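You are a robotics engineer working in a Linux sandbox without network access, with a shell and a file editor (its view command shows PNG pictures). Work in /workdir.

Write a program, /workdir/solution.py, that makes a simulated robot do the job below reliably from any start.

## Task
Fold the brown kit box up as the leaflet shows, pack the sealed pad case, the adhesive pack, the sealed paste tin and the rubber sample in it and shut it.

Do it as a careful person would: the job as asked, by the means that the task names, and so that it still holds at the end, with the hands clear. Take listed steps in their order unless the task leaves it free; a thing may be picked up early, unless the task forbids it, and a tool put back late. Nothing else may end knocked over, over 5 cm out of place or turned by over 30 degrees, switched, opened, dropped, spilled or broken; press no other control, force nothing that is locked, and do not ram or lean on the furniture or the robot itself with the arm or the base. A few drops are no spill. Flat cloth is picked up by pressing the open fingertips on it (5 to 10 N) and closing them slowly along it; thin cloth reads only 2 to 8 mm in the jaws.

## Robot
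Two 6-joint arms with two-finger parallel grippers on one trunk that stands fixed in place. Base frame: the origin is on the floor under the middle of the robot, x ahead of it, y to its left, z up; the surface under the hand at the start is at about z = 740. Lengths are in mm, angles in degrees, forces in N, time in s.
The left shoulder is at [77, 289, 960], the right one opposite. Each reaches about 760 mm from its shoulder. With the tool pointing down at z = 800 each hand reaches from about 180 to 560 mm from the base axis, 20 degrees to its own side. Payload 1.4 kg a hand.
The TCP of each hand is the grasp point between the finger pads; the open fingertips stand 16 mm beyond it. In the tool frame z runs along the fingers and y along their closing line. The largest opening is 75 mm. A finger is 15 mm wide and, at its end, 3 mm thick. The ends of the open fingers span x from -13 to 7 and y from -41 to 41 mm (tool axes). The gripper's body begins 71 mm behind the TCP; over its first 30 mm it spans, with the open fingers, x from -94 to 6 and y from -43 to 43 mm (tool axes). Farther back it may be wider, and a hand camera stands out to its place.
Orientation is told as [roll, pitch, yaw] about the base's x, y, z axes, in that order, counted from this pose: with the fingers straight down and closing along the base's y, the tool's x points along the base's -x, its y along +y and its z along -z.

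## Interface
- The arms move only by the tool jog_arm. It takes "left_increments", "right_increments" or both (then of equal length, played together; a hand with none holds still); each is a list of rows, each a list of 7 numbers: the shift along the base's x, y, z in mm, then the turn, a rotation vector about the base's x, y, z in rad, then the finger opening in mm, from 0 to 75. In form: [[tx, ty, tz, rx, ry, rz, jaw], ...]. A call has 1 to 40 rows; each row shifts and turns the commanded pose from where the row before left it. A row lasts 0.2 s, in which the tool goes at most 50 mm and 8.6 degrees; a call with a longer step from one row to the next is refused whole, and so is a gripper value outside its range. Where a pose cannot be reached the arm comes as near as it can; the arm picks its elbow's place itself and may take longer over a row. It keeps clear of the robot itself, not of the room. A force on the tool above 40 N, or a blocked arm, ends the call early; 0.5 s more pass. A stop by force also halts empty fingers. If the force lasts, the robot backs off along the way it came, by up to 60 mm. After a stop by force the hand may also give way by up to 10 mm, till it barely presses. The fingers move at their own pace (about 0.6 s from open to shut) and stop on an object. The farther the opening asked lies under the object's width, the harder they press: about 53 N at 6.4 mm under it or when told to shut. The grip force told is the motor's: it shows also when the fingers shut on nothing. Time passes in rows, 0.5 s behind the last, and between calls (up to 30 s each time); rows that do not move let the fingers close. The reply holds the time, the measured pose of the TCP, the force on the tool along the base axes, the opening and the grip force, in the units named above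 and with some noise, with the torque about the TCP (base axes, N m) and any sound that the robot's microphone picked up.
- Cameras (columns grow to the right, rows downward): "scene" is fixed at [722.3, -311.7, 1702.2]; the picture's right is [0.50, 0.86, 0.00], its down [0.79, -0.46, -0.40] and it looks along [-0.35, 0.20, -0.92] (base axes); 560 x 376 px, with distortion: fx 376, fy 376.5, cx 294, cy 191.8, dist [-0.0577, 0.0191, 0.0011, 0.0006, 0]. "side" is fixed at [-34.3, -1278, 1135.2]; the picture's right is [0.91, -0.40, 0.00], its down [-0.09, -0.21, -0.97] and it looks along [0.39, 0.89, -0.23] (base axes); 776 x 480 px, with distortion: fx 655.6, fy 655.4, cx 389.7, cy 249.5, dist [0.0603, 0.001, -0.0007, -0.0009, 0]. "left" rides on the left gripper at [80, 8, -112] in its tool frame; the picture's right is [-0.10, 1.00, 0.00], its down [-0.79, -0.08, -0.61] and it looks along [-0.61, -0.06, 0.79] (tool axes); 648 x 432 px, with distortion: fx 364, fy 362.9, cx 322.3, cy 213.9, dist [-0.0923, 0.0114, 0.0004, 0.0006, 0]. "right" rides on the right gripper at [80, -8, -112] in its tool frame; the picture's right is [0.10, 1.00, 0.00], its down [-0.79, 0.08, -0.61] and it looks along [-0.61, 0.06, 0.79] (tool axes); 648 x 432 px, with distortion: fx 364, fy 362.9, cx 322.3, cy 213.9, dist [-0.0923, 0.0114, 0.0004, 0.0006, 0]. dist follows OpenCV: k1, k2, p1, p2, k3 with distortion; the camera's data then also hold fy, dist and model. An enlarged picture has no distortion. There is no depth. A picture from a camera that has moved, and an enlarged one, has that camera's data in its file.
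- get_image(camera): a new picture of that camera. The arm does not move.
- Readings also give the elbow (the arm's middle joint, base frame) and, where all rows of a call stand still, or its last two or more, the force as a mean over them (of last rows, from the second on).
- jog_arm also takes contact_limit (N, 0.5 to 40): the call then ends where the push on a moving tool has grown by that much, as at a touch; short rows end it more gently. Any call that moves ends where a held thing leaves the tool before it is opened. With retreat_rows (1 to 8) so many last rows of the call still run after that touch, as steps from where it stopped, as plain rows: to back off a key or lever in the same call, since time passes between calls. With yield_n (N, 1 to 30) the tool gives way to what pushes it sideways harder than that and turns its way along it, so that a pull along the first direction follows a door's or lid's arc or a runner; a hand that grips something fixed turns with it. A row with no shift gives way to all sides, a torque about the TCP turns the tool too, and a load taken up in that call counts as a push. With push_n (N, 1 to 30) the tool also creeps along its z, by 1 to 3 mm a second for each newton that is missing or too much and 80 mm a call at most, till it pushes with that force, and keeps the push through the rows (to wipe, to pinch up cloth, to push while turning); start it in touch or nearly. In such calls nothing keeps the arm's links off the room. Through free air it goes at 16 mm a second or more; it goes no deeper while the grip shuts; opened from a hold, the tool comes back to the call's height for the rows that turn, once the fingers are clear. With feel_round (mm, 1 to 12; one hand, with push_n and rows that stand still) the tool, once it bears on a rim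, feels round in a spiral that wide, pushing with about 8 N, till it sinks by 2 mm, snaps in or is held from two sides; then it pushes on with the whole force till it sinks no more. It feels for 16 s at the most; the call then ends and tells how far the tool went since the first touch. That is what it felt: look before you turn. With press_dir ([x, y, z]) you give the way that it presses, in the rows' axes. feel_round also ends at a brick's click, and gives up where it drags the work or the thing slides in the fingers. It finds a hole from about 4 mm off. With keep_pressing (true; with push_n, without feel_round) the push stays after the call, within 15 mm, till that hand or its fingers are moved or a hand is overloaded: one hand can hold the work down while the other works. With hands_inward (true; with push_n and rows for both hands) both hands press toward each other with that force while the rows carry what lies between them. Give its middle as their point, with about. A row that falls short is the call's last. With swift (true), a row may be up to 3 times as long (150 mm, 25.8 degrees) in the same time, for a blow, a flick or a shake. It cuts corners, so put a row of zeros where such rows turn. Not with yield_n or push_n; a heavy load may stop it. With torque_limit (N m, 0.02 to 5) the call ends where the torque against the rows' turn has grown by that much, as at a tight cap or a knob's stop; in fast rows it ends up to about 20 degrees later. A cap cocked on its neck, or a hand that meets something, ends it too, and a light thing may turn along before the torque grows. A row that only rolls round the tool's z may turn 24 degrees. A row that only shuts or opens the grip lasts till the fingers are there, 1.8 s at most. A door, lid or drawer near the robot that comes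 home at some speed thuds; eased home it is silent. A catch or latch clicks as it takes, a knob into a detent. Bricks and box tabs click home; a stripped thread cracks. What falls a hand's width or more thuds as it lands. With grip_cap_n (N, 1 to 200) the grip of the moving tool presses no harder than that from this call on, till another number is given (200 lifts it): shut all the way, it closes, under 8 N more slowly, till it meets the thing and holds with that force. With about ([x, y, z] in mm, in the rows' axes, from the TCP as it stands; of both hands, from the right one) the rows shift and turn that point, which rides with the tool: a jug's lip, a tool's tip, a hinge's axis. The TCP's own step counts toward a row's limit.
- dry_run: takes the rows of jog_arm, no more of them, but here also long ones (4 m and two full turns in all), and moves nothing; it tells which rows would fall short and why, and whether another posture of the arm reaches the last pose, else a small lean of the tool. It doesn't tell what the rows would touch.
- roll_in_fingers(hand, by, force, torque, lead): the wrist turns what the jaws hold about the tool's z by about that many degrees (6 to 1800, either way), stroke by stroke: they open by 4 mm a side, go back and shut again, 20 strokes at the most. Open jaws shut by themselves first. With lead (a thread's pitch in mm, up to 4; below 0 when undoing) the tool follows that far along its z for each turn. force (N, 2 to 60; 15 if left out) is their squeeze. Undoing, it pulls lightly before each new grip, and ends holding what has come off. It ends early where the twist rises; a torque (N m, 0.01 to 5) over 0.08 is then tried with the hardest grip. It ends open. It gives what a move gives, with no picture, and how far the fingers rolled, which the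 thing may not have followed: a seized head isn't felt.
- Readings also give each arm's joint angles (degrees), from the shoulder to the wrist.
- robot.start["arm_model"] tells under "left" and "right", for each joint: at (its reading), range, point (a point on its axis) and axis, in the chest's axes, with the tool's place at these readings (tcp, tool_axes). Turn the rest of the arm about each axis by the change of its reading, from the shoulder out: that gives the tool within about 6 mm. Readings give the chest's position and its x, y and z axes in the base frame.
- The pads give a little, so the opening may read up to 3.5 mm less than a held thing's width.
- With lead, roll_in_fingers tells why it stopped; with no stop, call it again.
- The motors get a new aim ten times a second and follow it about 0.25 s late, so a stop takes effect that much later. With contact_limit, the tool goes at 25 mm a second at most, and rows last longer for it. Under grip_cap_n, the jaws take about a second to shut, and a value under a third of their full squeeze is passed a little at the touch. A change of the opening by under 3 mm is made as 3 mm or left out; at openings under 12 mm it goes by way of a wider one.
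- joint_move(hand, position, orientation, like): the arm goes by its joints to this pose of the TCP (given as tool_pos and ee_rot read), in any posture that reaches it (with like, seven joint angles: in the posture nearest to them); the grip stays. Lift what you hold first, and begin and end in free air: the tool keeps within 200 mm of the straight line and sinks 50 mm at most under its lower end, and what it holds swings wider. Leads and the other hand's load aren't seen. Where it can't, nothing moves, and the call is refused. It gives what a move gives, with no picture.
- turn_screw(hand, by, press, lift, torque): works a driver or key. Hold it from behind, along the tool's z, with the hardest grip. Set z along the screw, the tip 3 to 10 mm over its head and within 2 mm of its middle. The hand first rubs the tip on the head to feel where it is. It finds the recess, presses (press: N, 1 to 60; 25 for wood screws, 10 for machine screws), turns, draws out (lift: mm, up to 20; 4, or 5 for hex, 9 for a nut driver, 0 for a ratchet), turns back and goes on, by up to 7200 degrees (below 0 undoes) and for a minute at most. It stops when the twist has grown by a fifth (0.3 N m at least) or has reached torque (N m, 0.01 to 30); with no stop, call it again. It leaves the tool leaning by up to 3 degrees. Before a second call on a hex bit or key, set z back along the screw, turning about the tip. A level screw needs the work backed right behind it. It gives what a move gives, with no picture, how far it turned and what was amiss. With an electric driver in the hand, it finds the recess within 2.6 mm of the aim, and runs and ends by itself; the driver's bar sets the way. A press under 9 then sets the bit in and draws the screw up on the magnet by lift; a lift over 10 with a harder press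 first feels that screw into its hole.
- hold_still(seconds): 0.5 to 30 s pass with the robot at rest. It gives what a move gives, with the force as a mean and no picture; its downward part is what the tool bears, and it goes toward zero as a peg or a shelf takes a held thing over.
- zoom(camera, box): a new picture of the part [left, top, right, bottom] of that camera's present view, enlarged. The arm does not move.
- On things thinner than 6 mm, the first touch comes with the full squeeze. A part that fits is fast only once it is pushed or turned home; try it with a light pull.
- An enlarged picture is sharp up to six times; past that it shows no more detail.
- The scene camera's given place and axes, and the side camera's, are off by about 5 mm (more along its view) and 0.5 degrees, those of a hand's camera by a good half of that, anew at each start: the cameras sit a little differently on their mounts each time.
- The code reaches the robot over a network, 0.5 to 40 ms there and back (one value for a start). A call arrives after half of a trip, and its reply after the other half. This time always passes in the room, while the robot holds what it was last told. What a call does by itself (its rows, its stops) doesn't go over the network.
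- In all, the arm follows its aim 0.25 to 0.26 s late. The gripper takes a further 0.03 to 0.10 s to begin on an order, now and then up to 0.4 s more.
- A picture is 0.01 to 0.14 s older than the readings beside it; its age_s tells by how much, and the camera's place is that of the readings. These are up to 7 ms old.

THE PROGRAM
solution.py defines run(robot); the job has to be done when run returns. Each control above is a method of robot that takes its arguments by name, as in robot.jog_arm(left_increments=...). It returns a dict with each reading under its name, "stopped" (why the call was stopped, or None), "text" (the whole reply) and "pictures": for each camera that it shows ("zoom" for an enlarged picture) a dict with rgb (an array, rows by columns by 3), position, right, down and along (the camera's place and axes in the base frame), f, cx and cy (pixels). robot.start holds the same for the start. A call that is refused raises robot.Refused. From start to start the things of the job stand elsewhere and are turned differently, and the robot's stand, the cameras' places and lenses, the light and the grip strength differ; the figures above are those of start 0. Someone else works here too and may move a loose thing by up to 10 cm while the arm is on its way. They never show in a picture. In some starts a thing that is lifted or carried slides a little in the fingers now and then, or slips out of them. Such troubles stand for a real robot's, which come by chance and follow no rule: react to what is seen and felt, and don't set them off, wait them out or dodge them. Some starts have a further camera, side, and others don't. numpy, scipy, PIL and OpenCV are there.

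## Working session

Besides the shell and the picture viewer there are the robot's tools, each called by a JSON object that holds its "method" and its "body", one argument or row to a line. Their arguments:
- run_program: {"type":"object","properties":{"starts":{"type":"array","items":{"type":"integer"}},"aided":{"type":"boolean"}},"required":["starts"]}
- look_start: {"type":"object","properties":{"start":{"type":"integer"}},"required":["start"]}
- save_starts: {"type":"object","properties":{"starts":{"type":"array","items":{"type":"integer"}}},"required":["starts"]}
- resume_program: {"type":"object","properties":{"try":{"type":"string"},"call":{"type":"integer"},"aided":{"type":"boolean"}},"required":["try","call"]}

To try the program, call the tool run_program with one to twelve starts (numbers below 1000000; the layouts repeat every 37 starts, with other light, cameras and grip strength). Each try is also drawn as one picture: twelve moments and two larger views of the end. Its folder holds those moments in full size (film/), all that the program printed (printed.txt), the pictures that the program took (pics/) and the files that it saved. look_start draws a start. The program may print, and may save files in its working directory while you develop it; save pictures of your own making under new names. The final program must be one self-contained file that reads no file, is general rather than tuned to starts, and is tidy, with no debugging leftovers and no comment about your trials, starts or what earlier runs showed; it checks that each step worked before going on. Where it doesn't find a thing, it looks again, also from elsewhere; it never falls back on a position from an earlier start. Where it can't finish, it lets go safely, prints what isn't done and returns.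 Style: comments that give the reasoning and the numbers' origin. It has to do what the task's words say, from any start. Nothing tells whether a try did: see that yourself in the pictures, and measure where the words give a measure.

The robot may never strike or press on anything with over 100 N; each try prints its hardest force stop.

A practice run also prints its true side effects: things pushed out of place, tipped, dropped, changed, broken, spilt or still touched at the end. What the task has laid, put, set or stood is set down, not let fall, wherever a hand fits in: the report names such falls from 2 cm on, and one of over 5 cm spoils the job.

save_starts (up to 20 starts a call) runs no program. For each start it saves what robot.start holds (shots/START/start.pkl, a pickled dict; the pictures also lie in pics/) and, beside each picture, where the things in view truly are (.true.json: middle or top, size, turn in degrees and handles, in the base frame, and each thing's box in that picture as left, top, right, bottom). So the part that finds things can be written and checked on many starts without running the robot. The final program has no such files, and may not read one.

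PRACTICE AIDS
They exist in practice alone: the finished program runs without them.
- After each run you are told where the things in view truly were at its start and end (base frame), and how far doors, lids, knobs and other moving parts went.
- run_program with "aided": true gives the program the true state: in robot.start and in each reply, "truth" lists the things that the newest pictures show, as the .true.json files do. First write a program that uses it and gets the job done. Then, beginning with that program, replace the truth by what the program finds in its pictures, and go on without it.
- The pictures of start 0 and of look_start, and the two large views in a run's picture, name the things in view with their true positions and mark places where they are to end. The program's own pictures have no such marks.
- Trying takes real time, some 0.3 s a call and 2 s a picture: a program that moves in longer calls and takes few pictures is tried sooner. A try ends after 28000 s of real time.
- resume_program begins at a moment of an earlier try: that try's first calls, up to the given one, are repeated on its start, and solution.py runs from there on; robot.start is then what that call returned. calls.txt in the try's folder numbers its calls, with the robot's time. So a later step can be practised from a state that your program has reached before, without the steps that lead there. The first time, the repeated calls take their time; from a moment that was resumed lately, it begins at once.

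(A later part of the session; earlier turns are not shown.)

```bash
cd /workdir; ls -la . src dev
```

```text
.:
total 136
drwxr-xr-x  9 agent agent  4096 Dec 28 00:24 .
drwxr-xr-x 22 root  root   4096 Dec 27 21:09 ..
-rw-r--r--  1 agent agent   389 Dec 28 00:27 b2.sh
-rw-r--r--  1 agent agent   336 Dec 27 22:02 build.sh
drwxr-xr-x  2 agent agent  4096 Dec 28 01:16 dev
drwxr-xr-x  2 agent agent  4096 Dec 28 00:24 old
drwxr-xr-x  2 agent agent  4096 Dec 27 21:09 pics
drwxr-xr-x 51 agent agent  4096 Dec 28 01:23 runs
drwxr-xr-x 39 agent agent  4096 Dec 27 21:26 shots
-rw-r--r--  1 agent agent 81759 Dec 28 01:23 solution.py
drwxr-xr-x  2 agent agent  4096 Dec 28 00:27 src
drwxr-xr-x  3 agent agent  4096 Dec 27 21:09 start0

dev:
total 216
drwxr-xr-x 2 agent agent 4096 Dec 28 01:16 .
drwxr-xr-x 9 agent agent 4096 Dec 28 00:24 ..
-rw-r--r-- 1 agent agent 1508 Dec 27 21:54 cal1.py
-rw-r--r-- 1 agent agent 1390 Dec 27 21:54 cal2.py
-rw-r--r-- 1 agent agent 1990 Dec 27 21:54 cal3.py
-rw-r--r-- 1 agent agent 5254 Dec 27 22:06 ctl.py
-rw-r--r-- 1 agent agent 1287 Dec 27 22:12 dbg.py
-rw-r--r-- 1 agent agent 4454 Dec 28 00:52 dbg2.py
-rw-r--r-- 1 agent agent 1696 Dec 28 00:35 dry.py
-rw-r--r-- 1 agent agent  934 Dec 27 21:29 e1.py
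-rw-r--r-- 1 agent agent 1334 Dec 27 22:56 e10.py
-rw-r--r-- 1 agent agent 1285 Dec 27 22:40 e11.py
-rw-r--r-- 1 agent agent 1508 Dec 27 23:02 e12.py
-rw-r--r-- 1 agent agent 1386 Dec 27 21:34 e2.py
-rw-r--r-- 1 agent agent 1477 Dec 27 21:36 e3.py
-rw-r--r-- 1 agent agent  445 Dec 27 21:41 e4.py
-rw-r--r-- 1 agent agent 1521 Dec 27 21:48 e5.py
-rw-r--r-- 1 agent agent 1514 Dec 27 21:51 e6.py
-rw-r--r-- 1 agent agent  939 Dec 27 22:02 e7.py
-rw-r--r-- 1 agent agent 1391 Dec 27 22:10 e8.py
-rw-r--r-- 1 agent agent 1661 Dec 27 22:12 e9.py
-rw-r--r-- 1 agent agent 4155 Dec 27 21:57 est.py
-rw-r--r-- 1 agent agent  953 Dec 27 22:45 g1.py
-rw-r--r-- 1 agent agent 2128 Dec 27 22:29 g2.py
-rw-r--r-- 1 agent agent 1819 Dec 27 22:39 g3.py
-rw-r--r-- 1 agent agent  834 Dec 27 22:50 g4.py
-rw-r--r-- 1 agent agent 2505 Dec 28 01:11 h1.py
-rw-r--r-- 1 agent agent 3267 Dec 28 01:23 h2.py
-rw-r--r-- 1 agent agent  837 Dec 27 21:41 kin.py
-rw-r--r-- 1 agent agent 2571 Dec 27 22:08 lib0.py
-rw-r--r-- 1 agent agent  840 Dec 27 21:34 mont.py
-rw-r--r-- 1 agent agent 2326 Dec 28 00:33 off.py
-rw-r--r-- 1 agent agent  936 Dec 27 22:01 ortho.py
-rw-r--r-- 1 agent agent  531 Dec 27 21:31 tl.py
-rw-r--r-- 1 agent agent 6334 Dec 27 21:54 vis.py
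-rw-r--r-- 1 agent agent 1325 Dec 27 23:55 x1.py
-rw-r--r-- 1 agent agent 3984 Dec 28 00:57 x10.py
-rw-r--r-- 1 agent agent 3190 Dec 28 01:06 x11.py
-rw-r--r-- 1 agent agent 4257 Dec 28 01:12 x12.py
-rw-r--r-- 1 agent agent 5983 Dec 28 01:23 x13.py
-rw-r--r-- 1 agent agent 1216 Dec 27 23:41 x2.py
-rw-r--r-- 1 agent agent 1388 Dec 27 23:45 x3.py
-rw-r--r-- 1 agent agent 1440 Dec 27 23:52 x4.py
-rw-r--r-- 1 agent agent 1514 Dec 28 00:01 x5.py
-rw-r--r-- 1 agent agent 1245 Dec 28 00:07 x6.py
-rw-r--r-- 1 agent agent  888 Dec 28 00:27 x7.py
-rw-r--r-- 1 agent agent 1475 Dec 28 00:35 x8.py
-rw-r--r-- 1 agent agent 1488 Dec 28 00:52 x9.py

src:
total 72
drwxr-xr-x 2 agent agent  4096 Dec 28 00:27 .
drwxr-xr-x 9 agent agent  4096 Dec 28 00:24 ..
-rw-r--r-- 1 agent agent  5890 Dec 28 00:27 1_kin.py
-rw-r--r-- 1 agent agent  4402 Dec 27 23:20 2_box.py
-rw-r--r-- 1 agent agent  7290 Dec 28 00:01 3_plan.py
-rw-r--r-- 1 agent agent 15395 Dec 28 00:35 4_see.py
-rw-r--r-- 1 agent agent  9478 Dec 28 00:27 5_ctl.py
-rw-r--r-- 1 agent agent  8373 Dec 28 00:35 6_job.py
```

```bash
cd /workdir; cat src/1_kin.py src/2_box.py
```

```text
"""Folds the kit box, packs the four things in it and shuts it.

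Lengths are in mm, angles in degrees, forces in N, moments in N mm.
"""
from collections import namedtuple
from copy import deepcopy
from itertools import product

import cv2
import numpy as np
from scipy.optimize import least_squares
from scipy.spatial.transform import Rotation

HANDS = ('left', 'right')
SIDE = {'left': 1, 'right': -1}
OTHER = {'left': 'right', 'right': 'left'}
TABLE = 740.
EX, EY, UP = np.eye(3)


class Trouble(Exception):
    """A step that cannot be done or did not work."""


# ---------------------------------------------------------------- geometry

def sin(a):
    return np.sin(np.radians(a))


def cos(a):
    return np.cos(np.radians(a))


def atan(y, x):
    return np.degrees(np.arctan2(y, x))


def wrap(a):
    return (a + 180) % 360 - 180


def norm(v):
    return np.linalg.norm(v, axis=-1)


def dot(a, b):
    return (a * b).sum(-1)


def cross(a, b):
    return a[..., [1, 2, 0]] * b[..., [2, 0, 1]] - a[..., [2, 0, 1]] * b[..., [1, 2, 0]]


def turn(vector):
    """Rotation matrix of a rotation vector given in degrees."""
    return Rotation.from_rotvec(vector, degrees=True).as_matrix()


def turn_of(R):
    return Rotation.from_matrix(R).as_rotvec(degrees=True)


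DOWN = np.diag([-1., 1., -1.])    # tool axes at roll = pitch = yaw = 0


def tool(yaw, tilt=0., toward=0.):
    """Tool axes with the fingers leaning by `tilt` so that they point toward that azimuth."""
    return turn(tilt * np.array([sin(toward), -cos(toward), 0])) @ turn(yaw * UP) @ DOWN


# ---------------------------------------------------------------- the arms
# Link sizes follow from robot.start["arm_model"]. All poses below are those of the point
# between the fingertips, 16 mm beyond the TCP.

TIP = np.array([0, 0, 16.])
WRIST = np.array([-44, 0, -182.4])
UPPER, FORE, LINK, CRANK = 264., 252.2, 74., 13.77
Q_LOW = np.array([-148, -88, CRANK + 4, -88, -88, -118])
Q_HIGH = np.array([148, 118, 175, 88, 88, 118])


def shoulder(hand):
    return np.array([60, 300. * SIDE[hand], 960])


def ik(hand, p, R):
    """Joint angles for poses, and how much reach is left."""
    w = p + R @ WRIST - shoulder(hand)
    az = atan(w[..., 1], w[..., 0])
    e = np.stack([cos(az), sin(az), 0 * az], -1)
    z = R[..., 2]
    pitch = atan(dot(z, e), z[..., 2]) % 360
    r, h = dot(w, e) - 20 - LINK * sin(pitch), w[..., 2] - LINK * cos(pitch)
    bend = np.degrees(np.arccos(np.clip((r * r + h * h - UPPER ** 2 - FORE ** 2) / (2 * UPPER * FORE), -1, 1)))
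    j2 = atan(r, h) - atan(FORE * sin(bend), UPPER + FORE * cos(bend))
    j5 = np.degrees(np.arcsin(np.clip(dot(z, cross(UP, e)), -1, 1)))
    x0 = e * cos(pitch)[..., None] - UP * sin(pitch)[..., None]
    j6 = atan(dot(R[..., 0], cross(z, x0)), dot(R[..., 0], x0))
    q = np.stack([-SIDE[hand] * az, j2, bend + CRANK, pitch - j2 - bend - CRANK, j5, j6], -1)
    return q, UPPER + FORE - np.hypot(r, h)


def fk(hand, q):
    """Pose for joint angles, with a point on each joint's axis and that axis."""
    j1, j2, j3, j4, j5, j6 = np.moveaxis(np.asarray(q)[..., None], -2, 0)
    e = cos(j1) * EX - SIDE[hand] * sin(j1) * EY
    n = cross(UP, e)

    def along(a):
        return e * sin(a) + UP * cos(a)

    base = shoulder(hand) + 0 * e
    elbow = base + 20 * e + UPPER * along(j2)
    fourth = elbow + FORE * along(j2 + j3 - CRANK)
    wrist = fourth + LINK * along(j2 + j3 + j4)
    z = along(j2 + j3 + j4) * cos(j5) + n * sin(j5)
    x0 = along(j2 + j3 + j4 + 90)
    x = x0 * cos(j6) + cross(z, x0) * sin(j6)
    R = np.stack([x, cross(z, x), z], -1)
    points = np.stack([base, base + 20 * e, elbow, fourth, wrist, wrist], -2)
    axes = np.stack([0 * e - SIDE[hand] * UP, n, n, n, -x0, z], -2)
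    return wrist - R @ WRIST, R, points, axes


# The joints are springs with dry friction and some play (N m/rad and degrees, from comparing
# commands, readings and pictures).
STIFF = np.array([80, 80, 80, 10, 10, 10.])
DRAG_UP = np.array([.28, 1.3, .6, .7, .72, .58])
DRAG_DOWN = np.array([.3, 1.2, 1.2, .72, .72, .72])
LASH = np.array([.17, .09, .04, .07, .1, .12])
SAG = np.array([0, .04, .07, .1, .1, 0])        # degrees per N m of gravity
DROOP = np.array([0, 0, 0, .1, .1, .4])         # play that gravity takes up
MASS = np.array([0, 1.2, 1., .45, .4, .65])

# What differs from start to start, with its spread: the joints' zeros (6), the camera's place and
# turn on its mount (3 + 3), the arm's place and turn on the trunk (3 + 3).
CAL_SPREAD = np.r_[.6, .6, .6, 3.5, 3.5, 3.5, 3, 3, 3, .3, .3, .3, 14, 8, 8, .7, 1, .3]


def sag(hand, q):
    """How far gravity bends the links past the motors' readings."""
    p, R, P, A = fk(hand, q)
    centres = np.concatenate([P[..., :1, :], (P[..., 1:4, :] + P[..., 2:5, :]) / 2,
                              (P[..., 4, :] + 20 * R[..., 2])[..., None, :], (p + R @ [-40, 0, -96])[..., None, :]], -2)
    outboard = np.triu(np.ones((6, 6))) * MASS
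    lever = outboard @ centres - outboard.sum(1)[:, None] * P
    torque = 9.81e-3 * (lever[..., 0] * A[..., 1] - lever[..., 1] * A[..., 0])
    return SAG * torque + DROOP * np.tanh(torque / .05)


def play(lag):
    return -LASH * np.clip(lag / [.25, 1, .6, .6, .6, .5], -1, 1)


def true_pose(hand, q, cal):
    p, R = fk(hand, q + cal[:6])[:2]
    foot, B = shoulder(hand) - 40 * UP, turn(cal[15:])
    return foot + (p - foot) @ B.T + cal[12:15], B @ R


def link_angles(hand, p, R, cal):
    foot, B = shoulder(hand) - 40 * UP, turn(cal[15:])
    q, slack = ik(hand, foot + (p - cal[12:15] - foot) @ B, B.T @ R)
    return q - cal[:6], slack


def give(hand, q, wrench):
    """How far past q the joints must be aimed for the tip to exert this force and moment."""
    p, _, P, A = fk(hand, q)
    moment = cross(p[..., None, :] - P, wrench[..., None, :3]) + wrench[..., None, 3:]
    return np.degrees(dot(A, moment) / 1000 / STIFF)


# ---------------------------------------------------------------- the box
# Box frame: origin on the table under the floor's middle, u across the blank (away from the robot),
# v along it toward the front wall. The outline was measured in pictures of the flat blank.

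Panel = namedtuple('Panel', 'parent pivot axis outline')
CARD = 3.


def make_panels():
    def both(half):
        return half + [(-u, v) for u, v in half[::-1]]

    panels = {
        'floor': (None, (0, 0), (1, 0), both([(91.5, -86.5), (91.5, 86.5)])),
        'front': ('floor', (0, 86.5), (1, 0), both([(92.7, 86.5), (92.7, 139.5)])),
        'top': ('front', (0, 139.5), (1, 0), both([(88.9, 139.5), (88.5, 146.3)])),
        'inner': ('top', (0, 146.3), (1, 0),
                  both([(88.5, 146.3), (85.7, 196.7), (67.5, 196.7), (65.7, 199.5), (35, 199.5), (33.2, 196.7)])),
        'back': ('floor', (0, -86.5), (-1, 0), both([(91.7, -139.8), (91.7, -86.5)])),
        'lid': ('back', (0, -139.8), (-1, 0), both([(88, -302.8), (88, -139.8)])),
        'flap': ('lid', (0, -302.8), (-1, 0), both([(70.6, -347.8), (82.2, -302.8)])),
    }
    wall = [(91.5, -83.5), (144.3, -83.5), (144.3, 83.5), (91.5, 83.5)]
    ear = [(94.8, 83.3), (142.5, 83.3), (142.5, 122.7), (132.4, 142.7), (94.8, 142.7)]
    wing = [(88, -296.3), (131.8, -279), (131.8, -195.5), (123.5, -178), (114.3, -163.5), (105, -154),
            (96, -147.5), (88, -146.5)]
    for name, s in (('near', -1), ('far', 1)):
        def mirrored(outline, t=1):
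            return [(s * u, t * v) for u, v in outline][::s * t]

        panels[name] = ('floor', (s * 91.5, 0), (0, -s), mirrored(wall))
        panels[name + ' front ear'] = (name, (s * 118.6, 83.3), (1, 0), mirrored(ear))
        panels[name + ' back ear'] = (name, (s * 118.6, -83.3), (-1, 0), mirrored(ear, -1))
        panels[name + ' wing'] = ('lid', (s * 87, -237), (0, -s), mirrored(wing))
    return {name: Panel(parent, np.array([*pivot, CARD / 2]), np.array([*axis, 0.]), np.array(outline, float))
            for name, (parent, pivot, axis, outline) in panels.items()}


PANELS = make_panels()
HINGES = list(PANELS)[1:]
SLOTS = [np.array([(s * 32, 77.4), (s * 32, 82), (s * 68.7, 82), (s * 68.7, 77.4)][::s]) for s in (1, -1)]


def half_planes(outline):
    hull = cv2.convexHull(outline.astype(np.float32))[:, 0].astype(float)
    edge = np.roll(hull, -1, 0) - hull
    normal = np.c_[edge[:, 1], -edge[:, 0]] / norm(edge)[:, None]
    return normal, dot(normal, hull)


BOUNDS = {name: half_planes(panel.outline) for name, panel in PANELS.items()}


class Box:
    """Where the box is (x, y, yaw) and how far each crease is folded."""

    def __init__(self, pose, angles=None):
        self.pose = np.array(pose, float)
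        self.angles = dict.fromkeys(HINGES, 0.) | (angles or {})
        self.origin = np.array([*self.pose[:2], TABLE])
        self.axes = turn(self.pose[2] * UP)

    def point(self, *uvz):
        return self.origin + self.axes @ uvz

    def local(self, points):
        return (points - self.origin) @ self.axes

    def folded(self, angles):
        return Box(self.pose, self.angles | angles)

    def frames(self):
        """For each panel the turn and shift that take its points from the flat blank to the base frame."""
        frames = {'floor': (self.axes, self.origin)}
        for name in HINGES:
            parent, pivot, axis, _ = PANELS[name]
            Rp, tp = frames[parent]
            R = Rp @ turn(np.asarray(self.angles[name], float)[..., None] * axis)
            frames[name] = R, tp + Rp @ pivot - R @ pivot
        return frames

    def crease(self, name):
        """Middle of a crease, its axis, the way its panel points when flat, and the way at 90 degrees."""
        parent, pivot, axis, _ = PANELS[name]
        R, t = self.frames()[parent]
        return t + R @ pivot, R @ axis, R @ cross(UP, axis), R @ UP

    def distances(self, points):
        """For each panel, how far the points (poses x points x 3) are from it, at least."""
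        out = {}
        for name, (R, t) in self.frames().items():
            flat = (points - t[..., None, :]) @ R
            normal, offset = BOUNDS[name]
            beside = (flat[..., :2] @ normal.T - offset).max(-1)
            above = np.abs(flat[..., 2] - CARD / 2) - CARD / 2
            out[name] = np.hypot(np.maximum(beside, 0), np.maximum(above, 0))
        return out
```

```bash
cd /workdir; cat src/3_plan.py src/5_ctl.py
```

```text
# ---------------------------------------------------------------- room for the arms

# A key pose of a hand: tip, tool axes, finger opening, and the force and moment that it exerts.
# `folds` names the creases that this move changes, with their angles at this key.
Key = namedtuple('Key', 'p R jaw wrench folds', defaults=(np.zeros(6), {}))


def wrench_at(force, lever=np.zeros(3)):
    return np.r_[force, cross(lever, force)]


def finger_balls():
    """A finger is a flat wedge: straight on the camera's side, sloping at 45 degrees on the other."""
    balls = []
    for depth in (1.3, 6, 11, 16, 22, 28, 35, 43, 52, 64):
        r = np.interp(depth, [0, 28, 52, 64], [2.5, 7.5, 18, 24]) / 2
        back = np.interp(depth, [0, 28, 52, 64], [-7, -33, -57, -88]) + 1.4 * r
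        balls += [(x, r, -depth, r) for x in np.linspace(back, 6 - r, int((6 - r - back) / max(1.6 * r, 7)) + 2)]
    return np.array(balls)


FINGER = finger_balls()
FINGERS = 2 * len(FINGER)
PALM = np.array([(x, y, -91, 14) for x in (-6, -31, -56, -81) for y in (-31, 0, 31)]
                + [(-44, 0, z, 30) for z in (-121, -151, -182, -196)]
                + [(82, 0, -131, 22), (50, 0, -134, 10), (20, 0, -134, 10)])
RADII = np.r_[FINGER[:, 3], FINGER[:, 3], PALM[:, 3], 34, 34, 34, 36, 36, np.full(8, 36)]


def arm_balls(hand, q, jaw):
    """Centres of the balls that fill the fingers, the hand and the forearm; and the joints' points."""
    p, R, P, A = fk(hand, q)
    finger = FINGER[:, :3] + jaw[:, None, None] / 2 * EY
    own = np.concatenate([finger, finger * [1, -1, 1], np.broadcast_to(PALM[:, :3], (len(q), len(PALM), 3))], 1)
    links = [P[:, 4] - 30 * A[:, 4], P[:, 4] - 58 * A[:, 4], (P[:, 4] + P[:, 3]) / 2 - 45 * A[:, 4],
             P[:, 3] - 12 * A[:, 3], P[:, 3] + 12 * A[:, 3]]
    links += [P[:, 3] + (P[:, 2] - P[:, 3]) * t for t in np.linspace(.12, 1, 8)]
    return np.concatenate([p[:, None] + own @ np.swapaxes(R, 1, 2), np.stack(links, 1)], 1), P


# The robot's own guard is coarser than that: it keeps the two wrists' joints 150 mm apart, and the
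# arms 42 mm ahead of the platform under the trunk (both found with dry_run).
GUARD_RADII = np.r_[72, 72, np.full(6, 53), 50]


def guard_balls(balls, P):
    fore = [P[:, 3] + (P[:, 2] - P[:, 3]) * t for t in np.linspace(.2, 1, 6)]
    return np.stack([P[:, 4], P[:, 3], *fore, balls[:, FINGERS + 16]], 1)


def platform_gap(balls):
    out = np.stack([balls[..., 0] - 192, np.abs(balls[..., 1]) - 424, np.abs(balls[..., 2] - 825) - 45], -1)
    return norm(np.maximum(out, 0)) + np.minimum(out.max(-1), 0) - RADII


def between(keys, step, step_turn, step_force=np.inf):
    """The keys with poses put in between, as one Key of arrays. The first key is left out."""
    p, R, jaw, wrench = (np.array([key[i] for key in keys], float) for i in range(4))
    spin = turn_of(R[1:] @ np.swapaxes(R[:-1], 1, 2))
    counts = np.ceil(np.max([norm(np.diff(p, axis=0)) / step, norm(spin) / step_turn,
                             norm(np.diff(wrench[:, :3], axis=0)) / step_force], 0) + 1e-6).astype(int)
    i = np.repeat(np.arange(len(counts)), counts)
    t = np.concatenate([np.arange(1, n + 1) / n for n in counts])

    def blend(values):
        return (values[i].T * (1 - t) + values[i + 1].T * t).T

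    names = {name for key in keys for name in key.folds}
    folds = {name: blend(np.array([key.folds.get(name, np.nan) for key in keys])) for name in names}
    return Key(blend(p), turn(spin[i] * t[:, None]) @ R[i], blend(jaw), blend(wrench), folds)


class Room:
    """What is known of the bench, and how well a move fits in it."""

    def __init__(self, arms):
        self.arms = arms
        self.box = self.home = None      # home: where the flat blank lay
        self.things = {}
        self.why = {}

    def clutter_gap(self, balls):
        """Only the blank's first place is known to be free: the leaflet leans back from 30 mm beyond its
        far edge, and things up to 130 mm tall stand right behind the flap."""
        u, v, z = np.moveaxis(self.home.local(balls), -1, 0)
        leaflet = np.maximum((172 - u) * cos(12) + z * sin(12), z - 330)
        rack = np.maximum(v + 351, z - 135)
        gap = np.minimum(leaflet, rack)
        for thing in self.things.values():
            gap = np.minimum(gap, thing.distance(balls))
        return gap - RADII

    def margin(self, hand, keys, touch=(), need=-np.inf, other=None):
        """The least room (mm; a joint's degree counts as 2) along the keys. The fingers may touch the
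        panels named. The check stops as soon as the room is under `need`."""
        arm, path = self.arms[hand], between([keys[0], *keys], 15, 12)
        q, slack = link_angles(hand, path.p, path.R, arm.cal)
        aim = q + give(hand, q + arm.cal[:6], path.wrench)
        return self.margin_of_joints(hand, q, aim, path, touch, need, other, slack)

    def margin_of_joints(self, hand, q, aim, path, touch=(), need=-np.inf, other=None, slack=np.inf):
        arm = self.arms[hand]
        both = np.concatenate([q, aim])
        why = self.why = {'reach': np.min(slack) - 4, 'joints': 2 * np.minimum(both - Q_LOW, Q_HIGH - both).min() - 5}
        if min(why.values()) < need:
            return min(why.values())
        aimed, P = arm_balls(hand, aim, path.jaw)
        why['platform'] = platform_gap(aimed).min()
        why['strain'] = 112 - norm(fk(hand, aim)[0] - fk(hand, q)[0]).max()    # more counts as a blocked arm
        balls = arm.placed(arm_balls(hand, q + arm.cal[:6], path.jaw)[0])
        height = balls[..., 2] - RADII - TABLE
        why['table'] = height[:, FINGERS:].min() - 6
        why['clutter'] = self.clutter_gap(balls).min()
        if min(why.values()) < need:
            return min(why.values())
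        other_balls, other_guard = other or self.arms[OTHER[hand]].shape()
        why['guard'] = (norm(guard_balls(aimed, P)[:, :, None] - other_guard) - GUARD_RADII[:, None] - GUARD_RADII).min()
        near = norm(other_balls - balls.mean((0, 1))) < norm(balls - balls.mean((0, 1))).max() + 100
        if near.any():
            why['arm'] = (norm(balls[:, ::2, None] - other_balls[near]) - RADII[::2, None] - RADII[near]).min() - 10
        folds = {name: np.where(np.isnan(a), self.box.angles[name], a) for name, a in path.folds.items()}
        for name, distance in self.box.folded(folds).distances(balls).items():
            gap = distance - RADII
            why[name] = gap[:, FINGERS:].min() - 4 if name in touch else min(gap[:, FINGERS:].min() - 4, 2 * gap.min() - 4)
        return min(why.values())

    def best(self, options, enough=8.):
        """Of (cost, hand, keys, touch, ...) the one with most room, less its cost. Cheap ones come first."""
        chosen, score, room = None, -np.inf, -np.inf
        for cost, make in sorted(options, key=lambda option: option[0]):
            if enough - cost <= score:
                break
            option = make()
            if option is None:
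                continue
            margin = self.margin(*option[:3], need=max(score + cost, -4))
            if margin > -4 and min(margin, enough) - 3 * max(-margin, 0) - cost > score:
                chosen, score, room = option, min(margin, enough) - 3 * max(-margin, 0) - cost, margin
        return chosen, room


# ---------------------------------------------------------------- driving the arms

class Arm:
    """Aims the joints beyond their goal by just what friction and the wanted force take away."""

    def __init__(self, hand, reply):
        self.hand = hand
        self.cal = np.zeros(18)
        self.jaw = 75.
        self.read(reply)
        self.restart()

    def read(self, reply):
        self.R = Rotation.from_euler('xyz', reply[self.hand + '_ee_rot'], degrees=True).as_matrix() @ DOWN
        self.p = np.array(reply[self.hand + '_tool_pos']) + self.R @ TIP
        self.q = ik(self.hand, self.p, self.R)[0]
        self.gap = reply[self.hand + '_finger_gap']
        self.grip = reply[self.hand + '_grip_force']

    def restart(self):
        """After a stop the robot's command is where the hand stands."""
        self.sent = self.p, self.R
        self.aim, self.goal, self.drag, self.wrench = self.q, self.q, np.zeros(6), np.zeros(6)

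    def links(self):
        return self.q + sag(self.hand, self.q) + play(self.aim - self.q)

    def pose(self):
        return true_pose(self.hand, self.links(), self.cal)

    def key(self):
        return Key(*true_pose(self.hand, self.goal + sag(self.hand, self.goal), self.cal), self.jaw, self.wrench)

    def placed(self, points):
        foot = shoulder(self.hand) - 40 * UP
        return foot + (points - foot) @ turn(self.cal[15:]).T + self.cal[12:15]

    def shape(self, key=None):
        """The arm's balls and the guard's, as it stands or at a key."""
        q, aim, jaw = self.goal, self.aim, self.jaw
        if key is not None:
            q, jaw = link_angles(self.hand, key.p, key.R, self.cal)[0], key.jaw
            aim = q + give(self.hand, q + self.cal[:6], key.wrench)
        jaw = np.array([jaw])
        return (self.placed(arm_balls(self.hand, (q + self.cal[:6])[None], jaw)[0][0]),
                guard_balls(*arm_balls(self.hand, aim[None], jaw))[0])

    def rows_to(self, aim, jaw):
        p, R = fk(self.hand, aim)[:2]
        shift = (p - R @ TIP) - (self.sent[0] - self.sent[1] @ TIP)
        spin = turn_of(R @ self.sent[1].T)
        count = int(max(norm(shift) / 49, norm(spin) / 8.5)) + 1
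        self.sent, self.aim, self.jaw = (p, R), aim, float(jaw)
        return [[*(shift / count).tolist(), *np.radians(spin / count).tolist(), self.jaw]] * count

    def rows(self, links, jaws, wrenches):
        rows = []
        for q, extra, jaw in zip(links - sag(self.hand, links), give(self.hand, links + self.cal[:6], wrenches), jaws):
            self.drag = np.clip(self.drag + 8 * (q - self.goal), -DRAG_DOWN - LASH, DRAG_UP + LASH)
            self.goal = q
            rows += self.rows_to(q + self.drag + extra, jaw)
        self.wrench = wrenches[-1]
        return rows

    def force(self):
        """The force that the tip exerts, from the joints' lag; friction makes it unsure by some 3 N."""
        weight = 1 / np.array([.45, 1.8, 1.3, .14, .14, .14]) * STIFF
        per_newton = give(self.hand, np.tile(self.q, (3, 1)), np.eye(6)[:3])
        return np.linalg.lstsq((per_newton * weight).T, (self.aim - self.q) * weight, rcond=None)[0]


class Stopped(Trouble):
    """The robot ended a move early."""


class Rig:
    def __init__(self, robot):
        self.robot = robot
        self.reply = robot.start
        self.arms = {hand: Arm(hand, robot.start) for hand in HANDS}
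        self.room = Room(self.arms)
        self.belief = Belief()
        self.clicks = 0

    def take(self, reply):
        self.reply = reply
        for arm in self.arms.values():
            arm.read(reply)
        for name, value in reply.items():
            if name != 'text' and isinstance(value, str) and 'click' in value:
                self.clicks += 1

    def send(self, hand, rows, rest=0, **settings):
        arm = self.arms[hand]
        rows = rows + [[0.] * 6 + [arm.jaw]] * rest
        for i in range(0, len(rows), 40):
            self.take(self.robot.jog_arm(**{hand + '_increments': rows[i:i + 40]}, **settings))
            short = [f'{name}: {value}' for name, value in self.reply.items() if 'reach' in name]
            if self.reply['stopped'] or short:
                arm.jaw = rows[i:i + 40][-1][6]
                arm.restart()
                raise Stopped(f"{hand} hand: {self.reply['stopped'] or short[0]}")

    def move(self, hand, keys, step=12., rest=0, **settings):
        """Straight through the keys, `step` mm a row."""
        arm = self.arms[hand]
        path = between([arm.key(), *keys], step, min(6., step / 2), 4)
        links = link_angles(hand, path.p, path.R, arm.cal)[0]
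        self.send(hand, arm.rows(links, path.jaw, path.wrench), rest, **settings)

    def wait(self, seconds):
        self.take(self.robot.hold_still(seconds=seconds))

    def settle(self, hand, tolerance=.8):
        """Nudges the joints that friction has left short of their goal."""
        arm = self.arms[hand]
        for _ in range(4):
            if norm(arm.pose()[0] - arm.key().p) < tolerance:
                return
            lag = arm.aim - arm.q
            error = arm.goal - arm.q - play(lag)
            drag = np.where(error > 0, DRAG_UP, -DRAG_DOWN)
            # A joint that already pulls the right way needs only the rest added; any other has to
            # cross its friction first.
            aim = np.where(lag * np.sign(error) > .6 * np.abs(drag), arm.aim + error, arm.goal + .85 * drag)
            aim = np.where(np.abs(error) > .06, aim, arm.aim)
            arm.drag = aim - arm.goal
            self.send(hand, arm.rows_to(aim, arm.jaw), 1)

    def route(self, hand, key):
        """A way through free air: up as far as needed, across by the joints, and down."""
        arm, best = self.arms[hand], (-np.inf, None)
        ends = [arm.key(), key]
        first, last = arm.goal + sag(hand, arm.goal), link_angles(hand, key.p, key.R, arm.cal)[0]
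        at_ends = np.array([first, last])
        at_ends = self.room.margin_of_joints(hand, at_ends, at_ends, Key(None, None, np.array([arm.jaw, key.jaw])))
        ways = product((0, 50, 120, 220), (0, 50, 120, 220), (0, 70), (0, 70))
        for *lifts, inward, ahead in sorted(ways, key=sum):
            vias = []
            for end, lift in zip(ends, lifts):
                toward = (shoulder(hand) - end.p) * [1, 1, 0]
                p = end.p + lift * UP + (inward * toward / norm(toward) + ahead * EX) * min(lift / 120, 1)
                vias.append(link_angles(hand, p, end.R, arm.cal)[0].clip(Q_LOW + 6, Q_HIGH - 6) if lift else None)
            corners = [q for q in (first, *vias, last) if q is not None]
            links = []
            for a, b in zip(corners, corners[1:]):
                (p0, p1), (R0, R1) = fk(hand, np.array([a, b]))[:2]
                count = int(max(norm(p1 - p0) / 35, norm(turn_of(R1 @ R0.T)) / 7, np.abs(b - a).max() / 7)) + 1
                links += list(np.linspace(a, b, count + 1)[1:])
            links = np.array(links)
            jaws = np.interp(np.linspace(0, 1, len(links) + 1)[1:], [.3, .7], [arm.jaw, key.jaw])
            fine = np.concatenate([(links + np.r_[[first], links[:-1]]) / 2, links])
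            margin = self.room.margin_of_joints(hand, fine, fine, Key(None, None, np.r_[jaws, jaws]), need=best[0])
            # The hand cuts corners at this speed, so 20 mm is wanted, but no more than the ends have.
            if margin > best[0] + .5:
                best = margin, (links, jaws)
            if margin > min(20, at_ends - 1):
                break
        return best[0] - min(at_ends, 0), best[1]

    def travel(self, hand, key, rest=0):
        margin, (links, jaws) = self.route(hand, key)
        if margin < -3:
            raise Trouble(f'no free way for the {hand} hand')
        self.send(hand, self.arms[hand].rows(links, jaws, np.zeros((len(links), 6))), rest, grip_cap_n=200)

    def picture(self, camera, data=None):
        """A new picture, with both arms blanked out of it."""
        picture = Picture(camera, data or self.robot.get_image(camera=camera)['pictures'][camera])
        if camera in HANDS:    # the camera's place tells where the arm has come to rest
            arm, (place, axes) = self.arms[camera], MOUNT[camera]
            arm.R = picture.axes @ axes.T
            arm.p = picture.position - arm.R @ place
            arm.q = ik(camera, arm.p, arm.R)[0]
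            picture.links = arm.links()
        eye, axes = self.belief.camera(picture)
        for hand, arm in self.arms.items():
            balls = arm.placed(arm_balls(hand, (arm.links() + arm.cal[:6])[None], np.array([arm.gap]))[0][0])
            picture.hide(balls, RADII + (4 if hand == camera else 8), eye, axes)
        return picture

    def believe(self):
        self.room.box = self.belief.box()
        for hand, arm in self.arms.items():
            arm.cal = self.belief.x[Belief.PART[hand]]

    def look(self, camera):
        """Brings the belief up to date with a new picture. Returns the fit, or None if the box is not seen."""
        picture = self.picture(camera)
        fit = self.belief.update(picture)
        if fit is None:    # someone may have moved the box
            belief, pictures = deepcopy(self.belief), [self.picture('scene'), picture]
            belief.search(pictures, 140, 42)
            fit = [belief.update(one) for one in pictures][-1]
            if fit is not None:
                self.belief = belief
        self.believe()
        return fit
```

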